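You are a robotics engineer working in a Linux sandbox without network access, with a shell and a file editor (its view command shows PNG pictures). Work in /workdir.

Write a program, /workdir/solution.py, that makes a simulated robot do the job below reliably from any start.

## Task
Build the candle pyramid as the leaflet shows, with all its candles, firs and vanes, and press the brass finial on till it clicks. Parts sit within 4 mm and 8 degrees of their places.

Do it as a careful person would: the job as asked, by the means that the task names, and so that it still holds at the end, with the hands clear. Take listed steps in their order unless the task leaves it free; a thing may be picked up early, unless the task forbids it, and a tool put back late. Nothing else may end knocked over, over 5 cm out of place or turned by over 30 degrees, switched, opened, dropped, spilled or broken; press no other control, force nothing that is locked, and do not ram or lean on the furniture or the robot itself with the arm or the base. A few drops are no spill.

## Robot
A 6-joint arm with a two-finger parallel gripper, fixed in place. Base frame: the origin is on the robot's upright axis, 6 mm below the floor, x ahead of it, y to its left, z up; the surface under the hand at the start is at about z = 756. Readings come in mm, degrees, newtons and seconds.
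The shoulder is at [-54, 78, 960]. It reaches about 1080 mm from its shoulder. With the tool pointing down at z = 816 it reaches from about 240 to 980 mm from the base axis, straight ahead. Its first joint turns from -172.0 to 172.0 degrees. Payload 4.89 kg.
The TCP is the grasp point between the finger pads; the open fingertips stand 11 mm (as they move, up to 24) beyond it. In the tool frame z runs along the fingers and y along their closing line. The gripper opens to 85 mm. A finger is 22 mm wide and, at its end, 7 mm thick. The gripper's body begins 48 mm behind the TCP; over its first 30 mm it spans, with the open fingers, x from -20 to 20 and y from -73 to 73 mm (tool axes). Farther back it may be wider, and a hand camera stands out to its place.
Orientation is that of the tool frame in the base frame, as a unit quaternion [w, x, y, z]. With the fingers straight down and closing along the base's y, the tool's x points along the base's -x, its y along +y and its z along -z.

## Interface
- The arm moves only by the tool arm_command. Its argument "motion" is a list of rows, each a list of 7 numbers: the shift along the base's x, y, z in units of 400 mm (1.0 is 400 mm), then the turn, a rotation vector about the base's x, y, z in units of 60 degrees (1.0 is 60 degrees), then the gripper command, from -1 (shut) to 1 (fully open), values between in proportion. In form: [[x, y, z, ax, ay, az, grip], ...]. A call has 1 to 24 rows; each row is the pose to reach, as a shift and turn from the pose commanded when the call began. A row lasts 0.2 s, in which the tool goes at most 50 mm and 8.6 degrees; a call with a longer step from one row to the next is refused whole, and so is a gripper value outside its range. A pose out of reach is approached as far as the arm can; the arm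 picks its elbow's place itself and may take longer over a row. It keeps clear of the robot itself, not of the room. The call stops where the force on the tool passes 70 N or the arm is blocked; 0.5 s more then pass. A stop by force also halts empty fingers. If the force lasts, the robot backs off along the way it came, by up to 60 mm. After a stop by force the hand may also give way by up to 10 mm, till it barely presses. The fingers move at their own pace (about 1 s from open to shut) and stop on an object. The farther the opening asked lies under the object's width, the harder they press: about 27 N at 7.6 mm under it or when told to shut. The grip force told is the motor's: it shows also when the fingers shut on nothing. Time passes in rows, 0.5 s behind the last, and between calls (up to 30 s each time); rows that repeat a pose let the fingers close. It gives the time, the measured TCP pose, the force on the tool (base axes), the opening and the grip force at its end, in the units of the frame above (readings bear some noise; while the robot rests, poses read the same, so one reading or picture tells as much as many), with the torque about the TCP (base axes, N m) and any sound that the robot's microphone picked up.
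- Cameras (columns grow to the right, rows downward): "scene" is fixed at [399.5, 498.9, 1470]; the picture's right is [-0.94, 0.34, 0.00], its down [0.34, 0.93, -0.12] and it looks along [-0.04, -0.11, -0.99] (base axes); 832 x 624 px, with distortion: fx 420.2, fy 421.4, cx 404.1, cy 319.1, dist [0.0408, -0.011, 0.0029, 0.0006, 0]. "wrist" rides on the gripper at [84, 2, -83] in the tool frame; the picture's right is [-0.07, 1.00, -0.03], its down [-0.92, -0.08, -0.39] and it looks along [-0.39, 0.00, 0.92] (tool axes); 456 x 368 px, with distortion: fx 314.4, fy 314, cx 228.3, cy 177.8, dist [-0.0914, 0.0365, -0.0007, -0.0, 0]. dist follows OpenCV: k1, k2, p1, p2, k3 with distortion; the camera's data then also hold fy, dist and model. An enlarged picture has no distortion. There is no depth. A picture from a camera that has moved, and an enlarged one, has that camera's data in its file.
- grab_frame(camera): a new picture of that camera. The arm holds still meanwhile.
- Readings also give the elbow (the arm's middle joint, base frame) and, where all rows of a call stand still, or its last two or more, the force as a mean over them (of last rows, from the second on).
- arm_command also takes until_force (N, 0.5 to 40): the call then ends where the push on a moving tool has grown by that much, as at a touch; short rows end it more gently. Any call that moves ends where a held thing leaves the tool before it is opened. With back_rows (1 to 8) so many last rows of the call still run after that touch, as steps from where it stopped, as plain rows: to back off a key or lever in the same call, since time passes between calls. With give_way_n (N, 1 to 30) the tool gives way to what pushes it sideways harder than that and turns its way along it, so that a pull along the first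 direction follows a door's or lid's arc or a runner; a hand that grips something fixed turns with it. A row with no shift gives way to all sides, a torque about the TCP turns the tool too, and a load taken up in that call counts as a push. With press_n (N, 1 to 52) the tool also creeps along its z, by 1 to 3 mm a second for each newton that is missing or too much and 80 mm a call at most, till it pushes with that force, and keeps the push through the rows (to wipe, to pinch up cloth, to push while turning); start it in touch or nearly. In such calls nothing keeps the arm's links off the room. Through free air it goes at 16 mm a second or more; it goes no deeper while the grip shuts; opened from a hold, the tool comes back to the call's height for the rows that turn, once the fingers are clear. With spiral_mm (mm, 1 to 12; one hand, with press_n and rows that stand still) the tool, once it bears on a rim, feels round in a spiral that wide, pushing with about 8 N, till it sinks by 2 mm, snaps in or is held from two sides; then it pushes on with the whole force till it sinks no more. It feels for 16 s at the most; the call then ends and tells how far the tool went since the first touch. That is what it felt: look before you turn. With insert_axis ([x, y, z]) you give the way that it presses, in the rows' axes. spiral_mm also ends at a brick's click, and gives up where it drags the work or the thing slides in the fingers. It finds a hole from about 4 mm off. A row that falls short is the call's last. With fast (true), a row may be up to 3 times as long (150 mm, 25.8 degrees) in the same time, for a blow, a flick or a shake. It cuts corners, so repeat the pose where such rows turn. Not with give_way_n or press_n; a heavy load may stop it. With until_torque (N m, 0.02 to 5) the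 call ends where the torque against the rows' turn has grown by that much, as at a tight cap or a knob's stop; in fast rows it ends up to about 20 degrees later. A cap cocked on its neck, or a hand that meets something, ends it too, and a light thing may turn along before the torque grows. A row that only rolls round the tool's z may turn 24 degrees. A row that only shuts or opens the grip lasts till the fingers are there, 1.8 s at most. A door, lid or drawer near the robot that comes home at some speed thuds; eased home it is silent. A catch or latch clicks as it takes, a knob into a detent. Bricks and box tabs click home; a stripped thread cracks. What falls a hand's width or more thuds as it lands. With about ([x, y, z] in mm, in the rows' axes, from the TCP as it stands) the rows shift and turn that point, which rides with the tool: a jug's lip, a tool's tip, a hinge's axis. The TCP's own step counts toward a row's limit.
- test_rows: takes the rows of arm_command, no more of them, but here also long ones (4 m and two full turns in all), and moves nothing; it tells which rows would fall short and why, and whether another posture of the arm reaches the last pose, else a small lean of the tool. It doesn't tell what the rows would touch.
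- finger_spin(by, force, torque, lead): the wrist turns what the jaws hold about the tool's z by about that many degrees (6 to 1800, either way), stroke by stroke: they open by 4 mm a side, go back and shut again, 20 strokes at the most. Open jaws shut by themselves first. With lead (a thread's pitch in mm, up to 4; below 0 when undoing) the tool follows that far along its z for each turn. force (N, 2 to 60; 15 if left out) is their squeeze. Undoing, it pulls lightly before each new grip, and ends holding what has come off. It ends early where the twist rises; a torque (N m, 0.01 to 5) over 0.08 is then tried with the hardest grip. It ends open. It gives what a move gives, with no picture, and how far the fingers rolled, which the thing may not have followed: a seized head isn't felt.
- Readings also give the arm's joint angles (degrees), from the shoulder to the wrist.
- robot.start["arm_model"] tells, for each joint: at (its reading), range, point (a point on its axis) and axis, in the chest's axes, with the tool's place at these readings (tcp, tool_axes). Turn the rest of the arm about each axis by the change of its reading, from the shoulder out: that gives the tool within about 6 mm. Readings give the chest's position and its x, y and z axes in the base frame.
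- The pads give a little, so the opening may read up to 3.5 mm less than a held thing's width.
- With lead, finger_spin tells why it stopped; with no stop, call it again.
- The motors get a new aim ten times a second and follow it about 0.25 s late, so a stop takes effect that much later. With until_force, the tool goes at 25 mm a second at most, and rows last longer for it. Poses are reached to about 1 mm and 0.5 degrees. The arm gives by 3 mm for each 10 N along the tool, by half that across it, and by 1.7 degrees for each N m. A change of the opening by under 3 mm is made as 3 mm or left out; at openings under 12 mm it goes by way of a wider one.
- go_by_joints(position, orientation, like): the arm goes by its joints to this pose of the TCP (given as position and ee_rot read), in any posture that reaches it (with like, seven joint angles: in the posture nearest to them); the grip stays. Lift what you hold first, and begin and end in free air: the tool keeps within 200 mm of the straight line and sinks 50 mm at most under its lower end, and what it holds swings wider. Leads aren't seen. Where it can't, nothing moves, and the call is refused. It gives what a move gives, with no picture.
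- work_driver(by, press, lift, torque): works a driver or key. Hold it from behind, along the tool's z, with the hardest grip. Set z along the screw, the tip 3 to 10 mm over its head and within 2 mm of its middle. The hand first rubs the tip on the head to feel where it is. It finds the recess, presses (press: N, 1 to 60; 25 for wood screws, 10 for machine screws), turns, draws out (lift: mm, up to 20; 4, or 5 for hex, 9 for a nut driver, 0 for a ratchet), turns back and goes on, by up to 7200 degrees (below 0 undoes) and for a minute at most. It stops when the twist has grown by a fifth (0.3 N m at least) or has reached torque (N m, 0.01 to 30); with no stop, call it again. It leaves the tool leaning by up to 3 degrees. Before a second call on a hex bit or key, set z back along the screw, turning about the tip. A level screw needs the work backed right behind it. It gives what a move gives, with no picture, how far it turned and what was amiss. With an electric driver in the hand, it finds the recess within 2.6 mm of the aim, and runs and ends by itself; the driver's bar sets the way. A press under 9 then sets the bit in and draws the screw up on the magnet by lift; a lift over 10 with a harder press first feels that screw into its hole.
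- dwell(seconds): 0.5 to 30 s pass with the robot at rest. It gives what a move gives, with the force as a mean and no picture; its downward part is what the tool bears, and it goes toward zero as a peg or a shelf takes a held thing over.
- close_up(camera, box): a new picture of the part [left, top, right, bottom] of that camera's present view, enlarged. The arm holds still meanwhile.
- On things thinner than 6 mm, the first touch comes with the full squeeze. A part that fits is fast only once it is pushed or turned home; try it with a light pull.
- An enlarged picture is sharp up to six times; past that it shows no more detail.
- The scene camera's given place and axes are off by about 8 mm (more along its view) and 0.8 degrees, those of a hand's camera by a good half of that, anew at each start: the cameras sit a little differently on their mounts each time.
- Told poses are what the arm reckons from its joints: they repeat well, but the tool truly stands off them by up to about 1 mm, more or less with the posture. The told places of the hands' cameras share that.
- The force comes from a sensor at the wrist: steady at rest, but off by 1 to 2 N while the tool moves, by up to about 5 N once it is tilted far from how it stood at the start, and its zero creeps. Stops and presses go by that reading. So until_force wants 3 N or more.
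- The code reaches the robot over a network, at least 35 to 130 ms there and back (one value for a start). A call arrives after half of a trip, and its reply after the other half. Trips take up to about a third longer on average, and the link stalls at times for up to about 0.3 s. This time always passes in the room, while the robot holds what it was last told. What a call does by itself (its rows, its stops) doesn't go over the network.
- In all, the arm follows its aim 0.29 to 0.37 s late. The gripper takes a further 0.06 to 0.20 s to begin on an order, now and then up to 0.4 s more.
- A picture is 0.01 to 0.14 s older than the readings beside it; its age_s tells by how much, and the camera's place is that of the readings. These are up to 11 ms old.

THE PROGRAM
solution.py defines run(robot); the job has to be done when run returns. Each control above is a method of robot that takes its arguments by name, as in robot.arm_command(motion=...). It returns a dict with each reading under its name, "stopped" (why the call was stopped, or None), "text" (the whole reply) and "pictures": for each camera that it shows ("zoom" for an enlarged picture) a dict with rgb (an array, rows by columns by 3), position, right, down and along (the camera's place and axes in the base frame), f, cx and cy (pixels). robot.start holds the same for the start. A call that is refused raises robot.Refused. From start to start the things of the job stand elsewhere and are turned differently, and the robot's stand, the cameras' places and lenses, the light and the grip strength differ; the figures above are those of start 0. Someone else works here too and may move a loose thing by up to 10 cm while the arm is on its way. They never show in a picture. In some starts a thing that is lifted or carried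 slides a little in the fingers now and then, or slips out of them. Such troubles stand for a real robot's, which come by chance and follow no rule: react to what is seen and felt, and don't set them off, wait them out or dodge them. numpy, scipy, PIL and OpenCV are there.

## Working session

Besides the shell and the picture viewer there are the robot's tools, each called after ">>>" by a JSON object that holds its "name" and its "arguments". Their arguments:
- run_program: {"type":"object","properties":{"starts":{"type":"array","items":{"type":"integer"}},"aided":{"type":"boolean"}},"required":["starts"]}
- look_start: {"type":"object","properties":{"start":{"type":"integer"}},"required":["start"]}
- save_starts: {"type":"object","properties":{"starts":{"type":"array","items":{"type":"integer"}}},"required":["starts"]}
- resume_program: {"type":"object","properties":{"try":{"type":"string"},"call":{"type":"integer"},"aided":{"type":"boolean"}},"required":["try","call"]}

Start 0 reads:
time: 0.0
position: [222.8, 473.3, 1076.8]
ee_rot: [0.0, 0.0, 1.0, 0.0]
force: [0.0, 0.0, 0.0]
torque: [0.0, 0.0, 0.0]
grip_width: 85.2
grasp_force: 0.0
joint angles: [55.5, -0.5, 0.0, 100.3, 99.7, 90.0, 55.5]
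elbow: [52.0, 0.8, 1385.2]
chest position: [-0.0, 0.1, 960.1]
chest axes: [[1.0, 0.0, 0.0], [0.0, 1.0, 0.0], [0.0, 0.0, 1.0]]
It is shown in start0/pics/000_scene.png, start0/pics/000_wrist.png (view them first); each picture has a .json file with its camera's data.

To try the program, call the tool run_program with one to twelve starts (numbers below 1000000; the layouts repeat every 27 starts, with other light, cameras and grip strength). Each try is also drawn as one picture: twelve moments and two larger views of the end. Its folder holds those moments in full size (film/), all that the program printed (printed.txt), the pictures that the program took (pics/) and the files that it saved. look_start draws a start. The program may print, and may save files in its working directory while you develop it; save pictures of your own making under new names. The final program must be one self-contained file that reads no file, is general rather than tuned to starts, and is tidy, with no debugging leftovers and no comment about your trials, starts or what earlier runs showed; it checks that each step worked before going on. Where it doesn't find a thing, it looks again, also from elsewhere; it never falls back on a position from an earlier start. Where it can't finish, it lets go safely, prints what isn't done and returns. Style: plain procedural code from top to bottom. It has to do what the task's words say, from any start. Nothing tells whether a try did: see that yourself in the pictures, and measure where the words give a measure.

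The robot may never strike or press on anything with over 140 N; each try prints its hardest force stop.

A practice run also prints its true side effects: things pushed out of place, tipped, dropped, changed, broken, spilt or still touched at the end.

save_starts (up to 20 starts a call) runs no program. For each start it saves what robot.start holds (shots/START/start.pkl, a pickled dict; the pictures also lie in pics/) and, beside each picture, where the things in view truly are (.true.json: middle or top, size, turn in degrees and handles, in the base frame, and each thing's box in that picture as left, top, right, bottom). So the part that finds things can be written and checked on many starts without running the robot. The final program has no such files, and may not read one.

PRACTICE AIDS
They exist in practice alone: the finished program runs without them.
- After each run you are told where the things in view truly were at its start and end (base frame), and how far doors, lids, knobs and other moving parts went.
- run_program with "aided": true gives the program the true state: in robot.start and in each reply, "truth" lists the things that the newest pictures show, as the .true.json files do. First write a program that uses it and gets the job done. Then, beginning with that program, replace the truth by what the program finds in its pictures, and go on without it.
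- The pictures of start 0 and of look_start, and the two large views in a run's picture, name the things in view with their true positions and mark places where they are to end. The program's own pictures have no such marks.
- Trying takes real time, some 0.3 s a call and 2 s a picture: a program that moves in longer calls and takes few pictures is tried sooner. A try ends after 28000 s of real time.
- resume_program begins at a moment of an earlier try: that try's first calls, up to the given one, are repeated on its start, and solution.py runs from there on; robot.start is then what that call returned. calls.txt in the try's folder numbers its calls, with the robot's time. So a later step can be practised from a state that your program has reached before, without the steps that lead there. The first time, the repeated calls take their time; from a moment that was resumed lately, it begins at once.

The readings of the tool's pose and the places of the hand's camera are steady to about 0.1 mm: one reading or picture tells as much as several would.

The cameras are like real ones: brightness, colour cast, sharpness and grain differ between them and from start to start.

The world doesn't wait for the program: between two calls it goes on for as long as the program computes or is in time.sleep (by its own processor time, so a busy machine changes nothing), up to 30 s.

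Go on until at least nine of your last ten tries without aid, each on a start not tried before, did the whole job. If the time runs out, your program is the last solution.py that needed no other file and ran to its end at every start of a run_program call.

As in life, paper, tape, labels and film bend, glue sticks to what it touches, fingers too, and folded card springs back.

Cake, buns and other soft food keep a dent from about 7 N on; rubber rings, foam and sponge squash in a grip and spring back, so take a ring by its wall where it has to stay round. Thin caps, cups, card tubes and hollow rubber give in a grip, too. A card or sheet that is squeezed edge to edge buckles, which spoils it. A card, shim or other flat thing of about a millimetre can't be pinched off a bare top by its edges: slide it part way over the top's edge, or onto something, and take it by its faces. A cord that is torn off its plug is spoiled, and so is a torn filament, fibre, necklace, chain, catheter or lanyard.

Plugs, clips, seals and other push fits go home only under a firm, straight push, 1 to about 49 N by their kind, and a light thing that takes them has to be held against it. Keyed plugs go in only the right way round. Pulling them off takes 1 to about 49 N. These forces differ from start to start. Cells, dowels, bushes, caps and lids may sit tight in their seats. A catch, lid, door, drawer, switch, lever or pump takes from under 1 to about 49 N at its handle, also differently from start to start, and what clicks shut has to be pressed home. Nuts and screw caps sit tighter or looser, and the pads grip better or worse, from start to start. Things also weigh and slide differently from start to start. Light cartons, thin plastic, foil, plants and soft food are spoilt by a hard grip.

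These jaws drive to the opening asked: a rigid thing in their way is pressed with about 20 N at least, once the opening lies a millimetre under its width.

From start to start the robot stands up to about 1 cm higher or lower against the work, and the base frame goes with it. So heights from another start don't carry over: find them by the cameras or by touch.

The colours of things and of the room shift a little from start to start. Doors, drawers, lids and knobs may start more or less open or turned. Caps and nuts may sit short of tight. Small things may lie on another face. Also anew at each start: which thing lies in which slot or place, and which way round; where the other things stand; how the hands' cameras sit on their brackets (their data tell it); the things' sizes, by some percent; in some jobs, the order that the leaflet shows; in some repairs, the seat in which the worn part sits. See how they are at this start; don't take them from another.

View /workdir/start0/pics/000_scene.png

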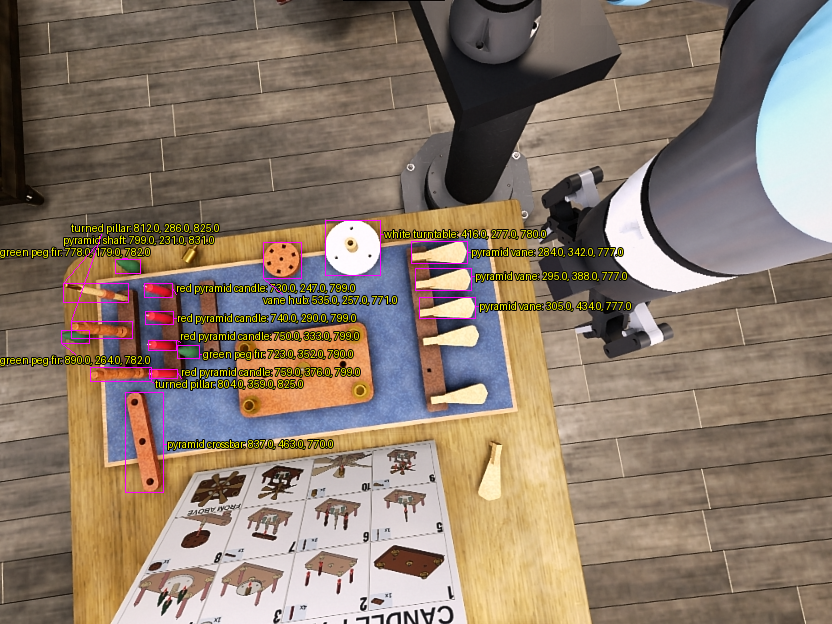

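View /workdir/start0/pics/000_wrist.png

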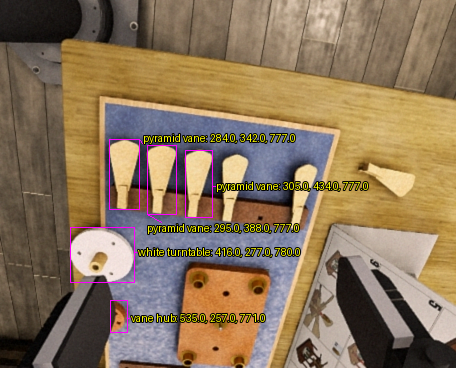

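```bash
cd /workdir; ls -laR . | head -50; cat start0/pics/*.json; nproc; free -g; python3 -c "import cv2, scipy, numpy; print(cv2.__version__, scipy.__version__, numpy.__version__)"
```

```text
.:
total 16
drwxr-xr-x  4 agent agent 4096 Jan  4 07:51 .
drwxr-xr-x 22 root  root  4096 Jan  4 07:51 ..
drwxr-xr-x  2 agent agent 4096 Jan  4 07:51 pics
drwxr-xr-x  3 agent agent 4096 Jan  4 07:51 start0

./pics:
total 8
drwxr-xr-x 2 agent agent 4096 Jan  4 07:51 .
drwxr-xr-x 4 agent agent 4096 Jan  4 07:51 ..

./start0:
total 12
drwxr-xr-x 3 agent agent 4096 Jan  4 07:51 .
drwxr-xr-x 4 agent agent 4096 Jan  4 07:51 ..
drwxr-xr-x 2 agent agent 4096 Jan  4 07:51 pics

./start0/pics:
total 1040
drwxr-xr-x 2 agent agent   4096 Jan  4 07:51 .
drwxr-xr-x 3 agent agent   4096 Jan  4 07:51 ..
-rw-r--r-- 1 agent agent    273 Jan  1  1970 000_scene.json
-rw-r--r-- 1 agent agent 762542 Jan  1  1970 000_scene.png
-rw-r--r-- 1 agent agent    272 Jan  1  1970 000_wrist.json
-rw-r--r-- 1 agent agent 281807 Jan  1  1970 000_wrist.png
{"position": [399.5, 498.9, 1470.0], "right": [-0.9398, 0.3418, 0.0], "down": [0.3394, 0.9331, -0.1187], "along": [-0.0406, -0.1116, -0.9929], "f": 420.2, "cx": 404.1, "cy": 319.1, "fy": 421.4, "dist": [0.0408, -0.011, 0.0029, 0.0006, 0], "model": "radial", "age_s": 0.075}{"position": [139.2, 474.2, 1159.3], "right": [0.0729, 0.997, 0.0267], "down": [0.9163, -0.0776, 0.3931], "along": [0.394, -0.0041, -0.9191], "f": 314.4, "cx": 228.3, "cy": 177.8, "fy": 314.0, "dist": [-0.0914, 0.0365, -0.0007, -0.0, 0], "model": "radial", "age_s": 0.045}2
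               total        used        free      shared  buff/cache   available
Mem:               3           0           3           0           0           3
Swap:              0           0           0
4.12.0 1.16.1 2.3.5
```

>>> {"name": "save_starts", "arguments": {"starts": [0,1,2,3,4,5,6,7,8,9,10,11,12,13,14,15,16,17,18,19]}}

```text
shots/0: start.pkl, pics/000_scene.true.json, pics/000_wrist.true.json
shots/1: start.pkl, pics/000_scene.true.json, pics/000_wrist.true.json
shots/2: start.pkl, pics/000_scene.true.json, pics/000_wrist.true.json
shots/3: start.pkl, pics/000_scene.true.json, pics/000_wrist.true.json
shots/4: start.pkl, pics/000_scene.true.json, pics/000_wrist.true.json
shots/5: start.pkl, pics/000_scene.true.json, pics/000_wrist.true.json
shots/6: start.pkl, pics/000_scene.true.json, pics/000_wrist.true.json
shots/7: start.pkl, pics/000_scene.true.json, pics/000_wrist.true.json
shots/8: start.pkl, pics/000_scene.true.json, pics/000_wrist.true.json
shots/9: start.pkl, pics/000_scene.true.json, pics/000_wrist.true.json
shots/10: start.pkl, pics/000_scene.true.json, pics/000_wrist.true.json
shots/11: start.pkl, pics/000_scene.true.json, pics/000_wrist.true.json
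shots/12: start.pkl, pics/000_scene.true.json, pics/000_wrist.true.json
shots/13: start.pkl, pics/000_scene.true.json, pics/000_wrist.true.json
shots/14: start.pkl, pics/000_scene.true.json, pics/000_wrist.true.json
shots/15: start.pkl, pics/000_scene.true.json, pics/000_wrist.true.json
shots/16: start.pkl, pics/000_scene.true.json, pics/000_wrist.true.json
shots/17: start.pkl, pics/000_scene.true.json, pics/000_wrist.true.json
shots/18: start.pkl, pics/000_scene.true.json, pics/000_wrist.true.json
shots/19: start.pkl, pics/000_scene.true.json, pics/000_wrist.true.json
```

>>> {"name": "look_start", "arguments": {"start": 1}}

```text
time: 0.0
position: [333.0, 532.1, 1061.9]
ee_rot: [0.0, -0.001, 1.0, 0.0]
force: [0.0, 0.0, 0.0]
torque: [0.0, 0.0, 0.0]
grip_width: 85.1
grasp_force: 0.1
joint angles: [49.8, 13.2, 0.0, 87.1, 100.3, 90.0, 49.8]
elbow: [117.1, 79.1, 1374.2]
chest position: [-0.2, -0.1, 960.0]
chest axes: [[1.0, 0.0002, 0.0], [-0.0002, 1.0, 0.0], [0.0, 0.0, 1.0]]
pictures: runs/002_start1/pics/000_scene.png, runs/002_start1/pics/000_wrist.png
```

```bash
cd /workdir; ls -R shots/0 runs; cat shots/0/pics/000_scene.true.json; echo; python3 -c "
import pickle
d=pickle.load(open('shots/0/start.pkl','rb'))
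for k,v in d.items():
    if k=='pictures':
        for c,p in v.items(): print(c,{a:(b if a!='rgb' else b.shape) for a,b in p.items()})
    else: print(k,v)
"
```

```text
runs:
002_start1

runs/002_start1:
pics

runs/002_start1/pics:
000_scene.json
000_scene.png
000_wrist.json
000_wrist.png

shots/0:
pics
start.pkl

shots/0/pics:
000_scene.json
000_scene.png
000_scene.true.json
000_wrist.json
000_wrist.png
000_wrist.true.json
{"time_s": 0.0, "things": [{"name": "red pyramid candle", "centre": [730.0, 247.0, 799.0], "size": [13.0, 13.0, 70.0], "yaw": -13.0, "tilt": 0, "foot_top_z": [764.0, 834.0], "box": [144, 283, 172, 297]}, {"name": "red pyramid candle", "centre": [740.0, 290.0, 799.0], "size": [13.0, 13.0, 70.0], "yaw": 77.0, "tilt": 0, "foot_top_z": [764.0, 834.0], "box": [145, 311, 173, 324]}, {"name": "red pyramid candle", "centre": [750.0, 333.0, 799.0], "size": [13.0, 13.0, 70.0], "yaw": 96.0, "tilt": 0, "foot_top_z": [764.0, 834.0], "box": [148, 340, 176, 350]}, {"name": "red pyramid candle", "centre": [759.0, 376.0, 799.0], "size": [13.0, 13.0, 70.0], "yaw": 151.0, "tilt": 0, "foot_top_z": [764.0, 834.0], "box": [149, 369, 177, 378]}, {"name": "white turntable", "centre": [416.0, 277.0, 780.0], "size": [94.0, 94.0, 32.0], "yaw": -107.0, "tilt": 0, "foot_top_z": [764.0, 796.0], "box": [325, 220, 380, 275]}, {"name": "green peg fir", "centre": [723.0, 352.0, 790.0], "size": [22.0, 22.0, 52.0], "yaw": -69.0, "tilt": 0, "foot_top_z": [764.0, 816.0], "box": [177, 345, 199, 358]}, {"name": "green peg fir", "centre": [778.0, 179.0, 782.0], "size": [22.0, 22.0, 52.0], "yaw": -173.0, "tilt": 0, "foot_top_z": [756.0, 808.0], "box": [115, 259, 140, 273]}, {"name": "green peg fir", "centre": [890.0, 264.0, 782.0], "size": [22.0, 22.0, 52.0], "yaw": -114.0, "tilt": 0, "foot_top_z":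 [756.0, 808.0], "box": [61, 330, 89, 343]}, {"name": "pyramid shaft", "centre": [799.0, 231.0, 831.0], "size": [14.0, 14.0, 135.0], "yaw": 144.0, "tilt": 0, "foot_top_z": [764.0, 899.0], "box": [63, 283, 128, 302]}, {"name": "turned pillar", "centre": [812.0, 286.0, 825.0], "size": [17.0, 17.0, 121.0], "yaw": -13.0, "tilt": 0, "foot_top_z": [764.0, 886.0], "box": [71, 321, 132, 338]}, {"name": "turned pillar", "centre": [804.0, 359.0, 825.0], "size": [17.0, 17.0, 121.0], "yaw": -84.0, "tilt": 0, "foot_top_z": [764.0, 885.0], "box": [90, 367, 151, 381]}, {"name": "pyramid crossbar", "centre": [837.0, 463.0, 770.0], "size": [158.0, 24.0, 11.0], "yaw": 85.0, "tilt": 0, "foot_top_z": [764.0, 775.0], "box": [125, 392, 163, 492]}, {"name": "vane hub", "centre": [535.0, 257.0, 771.0], "size": [60.0, 60.0, 15.0], "yaw": 120.0, "tilt": 0, "foot_top_z": [764.0, 779.0], "box": [263, 242, 301, 278]}, {"name": "pyramid vane", "centre": [284.0, 342.0, 777.0], "size": [93.0, 34.0, 27.0], "yaw": 167.0, "tilt": 4, "foot_top_z": [761.0, 794.0], "box": [411, 241, 467, 263]}, {"name": "pyramid vane", "centre": [295.0, 388.0, 777.0], "size": [93.0, 34.0, 27.0], "yaw": 167.0, "tilt": 3, "foot_top_z": [761.0, 794.0], "box": [415, 268, 471, 290]}, {"name": "pyramid vane", "centre": [305.0, 434.0, 777.0], "size": [93.0, 34.0, 27.0], "yaw": 167.0, "tilt": 3, "foot_top_z": [761.0, 794.0], "box": [419, 297, 475, 318]}]}
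stopped None
text time: 0.0
position: [222.8, 473.3, 1076.8]
ee_rot: [0.0, 0.0, 1.0, 0.0]
force: [0.0, 0.0, 0.0]
torque: [0.0, 0.0, 0.0]
grip_width: 85.2
grasp_force: 0.0
joint angles: [55.5, -0.5, 0.0, 100.3, 99.7, 90.0, 55.5]
elbow: [52.0, 0.8, 1385.2]
chest position: [-0.0, 0.1, 960.1]
chest axes: [[1.0, 0.0, 0.0], [0.0, 1.0, 0.0], [0.0, 0.0, 1.0]]
time 0.0
position [222.8, 473.3, 1076.8]
ee_rot [0.0, 0.0, 1.0, 0.0]
force [0.0, 0.0, 0.0]
torque [0.0, 0.0, 0.0]
grip_width 85.2
grasp_force 0.0
joint angles [55.5, -0.5, 0.0, 100.3, 99.7, 90.0, 55.5]
elbow [52.0, 0.8, 1385.2]
chest position [-0.0, 0.1, 960.1]
chest axes [[1.0, 0.0, 0.0], [0.0, 1.0, 0.0], [0.0, 0.0, 1.0]]
scene {'position': array([ 399.5,  498.9, 1470. ]), 'right': array([-0.9398,  0.3418,  0.    ]), 'down': array([ 0.3394,  0.9331, -0.1187]), 'along': array([-0.0406, -0.1116, -0.9929]), 'f': 420.2, 'cx': 404.1, 'cy': 319.1, 'fy': 421.4, 'dist': array([ 0.0408, -0.011 ,  0.0029,  0.0006,  0.    ]), 'model': 'radial', 'age_s': 0.075, 'rgb': (624, 832, 3)}
wrist {'position': array([ 139.2,  474.2, 1159.3]), 'right': array([0.0729, 0.997 , 0.0267]), 'down': array([ 0.9163, -0.0776,  0.3931]), 'along': array([ 0.394 , -0.0041, -0.9191]), 'f': 314.4, 'cx': 228.3, 'cy': 177.8, 'fy': 314.0, 'dist': array([-0.0914,  0.0365, -0.0007, -0.    ,  0.    ]), 'model': 'radial', 'age_s': 0.045, 'rgb': (368, 456, 3)}
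arm_model {'at': [55.5, -0.54, 0.0, 100.26, 99.72, 90.0, 55.48], 'range': [[-170.0, 170.0], [-95.0, 112.0], [0.0, 0.0], [2.0, 164.0], [-66.0, 273.0], [-170.0, 170.0], [-175.0, 175.0]], 'point': [[60.0, 0.0, 0.0], [-53.7, 78.2, 0.0], [-53.7, 78.2, 0.0], [52.0, 0.7, 425.0], [270.8, 319.1, 358.8], [166.2, 391.0, 358.8], [222.8, 473.4, 258.7]], 'axis': [[0.0, 0.0, 1.0], [-0.8241, 0.5664, 0.0], [0.0, 0.0, 0.0], [-0.8241, 0.5664, 0.0], [0.8241, -0.5664, 0.0], [-0.5664, -0.8241, 0.0002], [-0.0001, -0.0001, -1.0]], 'slides': [False, False, False, False, False, False, False], 'tcp': [222.8, 473.4, 116.7], 'tool_axes': [[-1.0, -0.0004, 0.0001], [-0.0004, 1.0, -0.0001], [-0.0001, -0.0001, -1.0]]}
```

View /workdir/runs/002_start1/pics/000_scene.png

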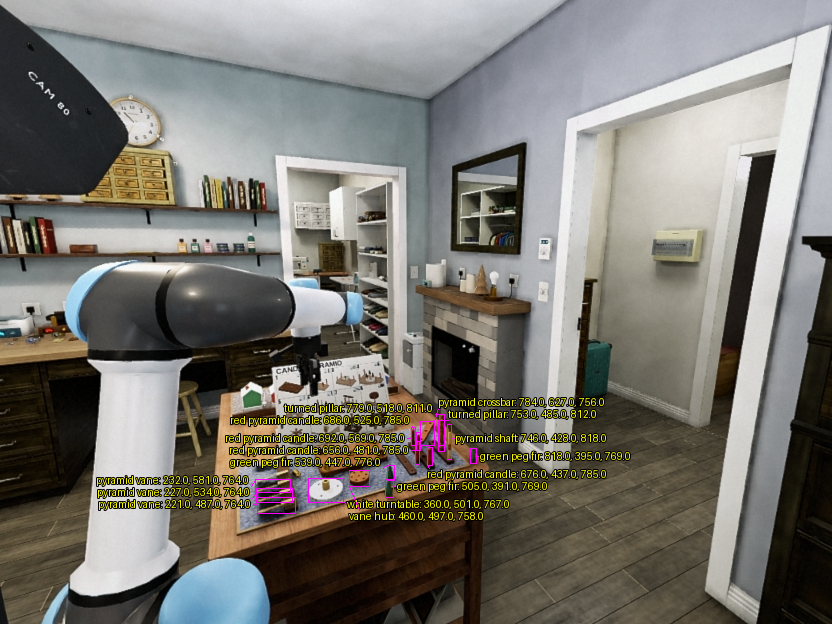

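>>> {"name": "save_starts", "arguments": {"starts": [20,21,22,23,24,25,26]}}

```text
shots/20: start.pkl, pics/000_scene.true.json, pics/000_wrist.true.json
shots/21: start.pkl, pics/000_scene.true.json, pics/000_wrist.true.json
shots/22: start.pkl, pics/000_scene.true.json, pics/000_wrist.true.json
shots/23: start.pkl, pics/000_scene.true.json, pics/000_wrist.true.json
shots/24: start.pkl, pics/000_scene.true.json, pics/000_wrist.true.json
shots/25: start.pkl, pics/000_scene.true.json, pics/000_wrist.true.json
shots/26: start.pkl, pics/000_scene.true.json, pics/000_wrist.true.json
```

```bash
cd /workdir; mkdir -p dev; cat > dev/sheet.py <<'E'
import pickle,numpy as np,cv2
from PIL import Image
for cam,n,cols,sz in (('scene',9,3,(624,468)),('wrist',12,4,(456,368))):
  for k in range(0,27,n):
    ims=[]
    for s in range(k,k+n):
        if s<27:
            d=pickle.load(open(f'shots/{s}/start.pkl','rb'))
            im=cv2.resize(d['pictures'][cam]['rgb'],sz,interpolation=cv2.INTER_AREA).copy()
            cv2.putText(im,str(s),(5,25),0,0.9,(255,0,0),2)
        else: im=np.zeros((sz[1],sz[0],3),np.uint8)
        ims.append(im)
    Image.fromarray(np.vstack([np.hstack(ims[i:i+cols]) for i in range(0,n,cols)])).save(f'dev/sheet_{cam}_{k}.png')
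for s in range(27):
    d=pickle.load(open(f'shots/{s}/start.pkl','rb'))
    p=d['pictures']
    print(s,d['position'],d['ee_rot'],d['joint angles'],list(p),p['scene']['position'],p['scene']['f'],p['scene']['rgb'].shape,p['wrist']['f'],p['wrist']['rgb'].shape,p['wrist']['position']-d['position'],p['wrist']['along'])
E
python3 dev/sheet.py
```

```text
0 [222.8, 473.3, 1076.8] [0.0, 0.0, 1.0, 0.0] [55.5, -0.5, 0.0, 100.3, 99.7, 90.0, 55.5] ['scene', 'wrist'] [ 399.5  498.9 1470. ] 420.2 (624, 832, 3) 314.4 (368, 456, 3) [-83.6   0.9  82.5] [ 0.394  -0.0041 -0.9191]
1 [333.0, 532.1, 1061.9] [0.0, -0.001, 1.0, 0.0] [49.8, 13.2, 0.0, 87.1, 100.3, 90.0, 49.8] ['scene', 'wrist'] [  55.5 -491.3 1465. ] 387.0 (624, 832, 3) 296.8 (368, 456, 3) [-85.9   2.9  82.4] [ 0.4744  0.0231 -0.8799]
2 [524.1, 199.2, 1046.6] [0.0, 0.0, 1.0, 0.0] [7.8, 0.9, 0.0, 103.3, 104.2, 90.0, 7.9] ['scene', 'wrist'] [  55.3  497.9 1468.9] 367.1 (624, 832, 3) 328.6 (368, 456, 3) [-81.8  -1.4  78.2] [ 0.354   0.0225 -0.935 ]
3 [28.4, 479.3, 1068.7] [0.0, 0.0, 1.0, 0.0] [77.6, -3.2, 0.0, 104.0, 100.8, 90.0, 77.6] ['scene', 'wrist'] [ 221.   499.1 1469.9] 400.8 (624, 832, 3) 326.0 (368, 456, 3) [-78.5  -1.9  77.6] [ 0.4927  0.0377 -0.8693]
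4 [556.4, -66.0, 1105.7] [0.0, 0.0, 1.0, 0.0] [-23.1, -1.0, 0.0, 96.5, 95.5, 90.0, -23.1] ['scene', 'wrist'] [ 224.9  497.8 1464.4] 350.7 (624, 832, 3) 310.4 (368, 456, 3) [-73.8  -2.8  76.3] [ 0.3606 -0.0346 -0.9321]
5 [452.1, 349.8, 1056.2] [0.0, 0.0, 1.0, 0.0] [27.0, 3.5, 0.0, 99.2, 102.7, 90.0, 26.9] ['scene', 'wrist'] [ 222.5 -490.3 1474.5] 436.8 (624, 832, 3) 329.0 (368, 456, 3) [-76.6  -3.2  77. ] [ 0.4225  0.0627 -0.9042]
6 [290.7, 534.5, 1064.8] [0.0, -0.001, 1.0, 0.0] [53.3, 11.0, 0.0, 89.4, 100.4, 90.0, 53.3] ['scene', 'wrist'] [ 218.2 -489.7 1303. ] 371.9 (624, 832, 3) 314.7 (368, 456, 3) [-76.2  -3.7  78.9] [ 0.4207  0.035  -0.9065]
7 [528.4, 207.1, 1007.2] [0.0, 0.0, 1.0, 0.0] [8.7, 3.6, 0.0, 106.5, 110.1, 90.0, 8.7] ['scene', 'wrist'] [ 400.6  499.6 1470.6] 400.6 (624, 832, 3) 322.4 (368, 456, 3) [-75.4   2.1  76.2] [ 0.4724 -0.0093 -0.8813]
8 [480.3, 423.0, 1029.9] [0.0, 0.0, 1.0, 0.0] [32.2, 13.9, 0.0, 91.0, 104.9, 90.0, 32.2] ['scene', 'wrist'] [  51.6 -490.3 1474.2] 325.7 (624, 832, 3) 283.6 (368, 456, 3) [-80.9  -4.6  78.9] [ 0.4806  0.0062 -0.877 ]
9 [615.9, 98.2, 1056.9] [0.0, 0.0, 1.0, 0.0] [-3.7, 8.8, 0.0, 93.1, 101.9, 90.0, -3.7] ['scene', 'wrist'] [  53.   646.5 1461.4] 314.6 (624, 832, 3) 333.2 (368, 456, 3) [-85.4   1.2  82. ] [ 0.4357 -0.0086 -0.9001]
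10 [241.2, 541.6, 1104.6] [0.0, 0.0, 1.0, 0.0] [57.9, 8.7, 0.0, 86.2, 94.9, 90.0, 58.0] ['scene', 'wrist'] [ 399.   648.  1461.8] 414.6 (624, 832, 3) 314.1 (368, 456, 3) [-75.3   4.5  77.2] [ 0.4562 -0.0359 -0.8892]
11 [515.7, 219.7, 994.0] [0.0, 0.0, 1.0, 0.0] [10.4, 3.4, 0.0, 108.9, 112.3, 90.0, 10.4] ['scene', 'wrist'] [  56.9  650.7 1297.6] 367.3 (624, 832, 3) 325.8 (368, 456, 3) [-80.7   5.7  80.4] [ 0.4423  0.0566 -0.8951]
12 [504.3, 254.9, 1023.1] [0.0, 0.0, 1.0, 0.0] [14.7, 2.8, 0.0, 104.9, 107.7, 90.0, 14.7] ['scene', 'wrist'] [ 220.4  646.7 1464.8] 320.4 (624, 832, 3) 317.9 (368, 456, 3) [-80.4   0.1  82. ] [ 0.4195 -0.0613 -0.9057]
13 [574.1, -96.9, 1052.1] [0.0, 0.0, 1.0, 0.0] [-25.6, 3.2, 0.0, 100.1, 103.4, 90.0, -25.6] ['scene', 'wrist'] [ 401.6  494.9 1313.3] 271.0 (624, 832, 3) 348.4 (368, 456, 3) [-76.1   1.2  78.4] [ 0.4258  0.0022 -0.9048]
14 [356.4, 503.3, 1044.0] [0.0, 0.0, 1.0, 0.0] [46.2, 11.8, 0.0, 91.5, 103.3, 90.0, 46.3] ['scene', 'wrist'] [  57.9 -644.3 1470.2] 363.6 (624, 832, 3) 276.3 (368, 456, 3) [-81.1   0.8  79. ] [ 0.4326 -0.0435 -0.9006]
15 [47.5, 453.3, 1084.8] [0.0, 0.0, 1.0, 0.0] [74.4, -7.4, 0.0, 105.5, 98.0, 90.0, 74.4] ['scene', 'wrist'] [ 217.7 -639.3 1469.8] 380.8 (624, 832, 3) 332.1 (368, 456, 3) [-80.8  -5.3  79.5] [ 4.370e-01  5.000e-04 -8.994e-01]
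16 [339.3, 481.2, 1071.2] [0.0, -0.001, 1.0, 0.0] [45.9, 7.3, 0.0, 92.8, 100.1, 90.0, 45.8] ['scene', 'wrist'] [  52.  -492.2 1464.3] 385.0 (624, 832, 3) 338.9 (368, 456, 3) [-84.5  -0.2  81.4] [ 0.4544  0.016  -0.8907]
17 [-67.1, 600.3, 1082.3] [0.0, 0.0, 1.0, 0.0] [89.4, 14.9, 0.0, 81.9, 96.8, 90.0, 89.4] ['scene', 'wrist'] [ 221.  -492.7 1458. ] 313.4 (624, 832, 3) 340.7 (368, 456, 3) [-76.8   0.3  80. ] [ 0.4699  0.0179 -0.8826]
18 [276.9, 472.7, 1048.7] [0.0, -0.001, 1.0, -0.001] [50.5, 3.0, 0.0, 100.9, 103.8, 90.1, 50.4] ['scene', 'wrist'] [  52.6 -492.2 1461.7] 403.9 (624, 832, 3) 293.9 (368, 456, 3) [-81.9  -0.5  76.7] [ 0.4586 -0.0049 -0.8886]
19 [389.1, 341.9, 1074.1] [0.0, -0.001, 1.0, 0.0] [29.6, -4.2, 0.0, 104.1, 100.0, 90.0, 29.5] ['scene', 'wrist'] [ 220.4  647.3 1472.6] 311.9 (624, 832, 3) 285.5 (368, 456, 3) [-84.2  -4.9  80.3] [ 0.3771 -0.0572 -0.9244]
20 [585.3, 272.5, 1011.7] [0.0, 0.001, 1.0, -0.001] [14.4, 14.0, 0.0, 93.6, 107.6, 90.1, 14.4] ['scene', 'wrist'] [ 225.   498.6 1306.1] 310.6 (624, 832, 3) 304.3 (368, 456, 3) [-78.5   5.3  82.3] [ 0.4583  0.0374 -0.888 ]
21 [523.6, 200.3, 1073.6] [0.0, 0.0, 1.0, 0.0] [8.0, 0.2, 0.0, 100.0, 100.2, 90.0, 8.0] ['scene', 'wrist'] [  56.3  500.2 1310.1] 287.7 (624, 832, 3) 348.2 (368, 456, 3) [-76.4   1.   80.4] [ 0.3798  0.0536 -0.9235]
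22 [201.4, 604.4, 1054.1] [0.0, 0.0, 1.0, 0.0] [64.4, 16.5, 0.0, 83.9, 100.4, 90.0, 64.4] ['scene', 'wrist'] [ 403.9 -640.4 1464.8] 332.8 (624, 832, 3) 301.1 (368, 456, 3) [-80.6  -5.3  78.2] [ 0.4029  0.0551 -0.9136]
23 [522.1, 126.0, 1091.2] [0.001, 0.0, 1.0, 0.0] [-1.0, -3.9, 0.0, 101.4, 97.5, 90.0, -1.0] ['scene', 'wrist'] [  53.3  645.5 1463.1] 305.4 (624, 832, 3) 331.5 (368, 456, 3) [-78.3  -0.5  77. ] [ 0.4168 -0.0172 -0.9089]
24 [554.4, 77.7, 1052.3] [0.0, 0.0, 1.0, -0.001] [-6.5, 0.1, 0.0, 103.3, 103.4, 90.1, -6.5] ['scene', 'wrist'] [ 223.7  494.5 1314.1] 306.2 (624, 832, 3) 310.0 (368, 456, 3) [-84.6  -2.3  80.4] [ 0.4935 -0.0473 -0.8685]
25 [149.7, 467.8, 1072.4] [0.0, 0.0, 1.0, 0.0] [62.8, -3.9, 0.0, 104.1, 100.2, 90.0, 62.8] ['scene', 'wrist'] [  53.7  646.3 1306.8] 332.3 (624, 832, 3) 323.1 (368, 456, 3) [-77.8   0.7  78.1] [ 0.4056 -0.01   -0.9141]
26 [134.5, 428.7, 1109.1] [0.0, 0.0, 1.0, 0.0] [62.2, -10.5, 0.0, 104.4, 93.9, 90.0, 62.2] ['scene', 'wrist'] [ 220.   645.2 1467.1] 327.4 (624, 832, 3) 318.1 (368, 456, 3) [-85.6   2.7  81.5] [ 0.4749  0.0502 -0.8787]
```

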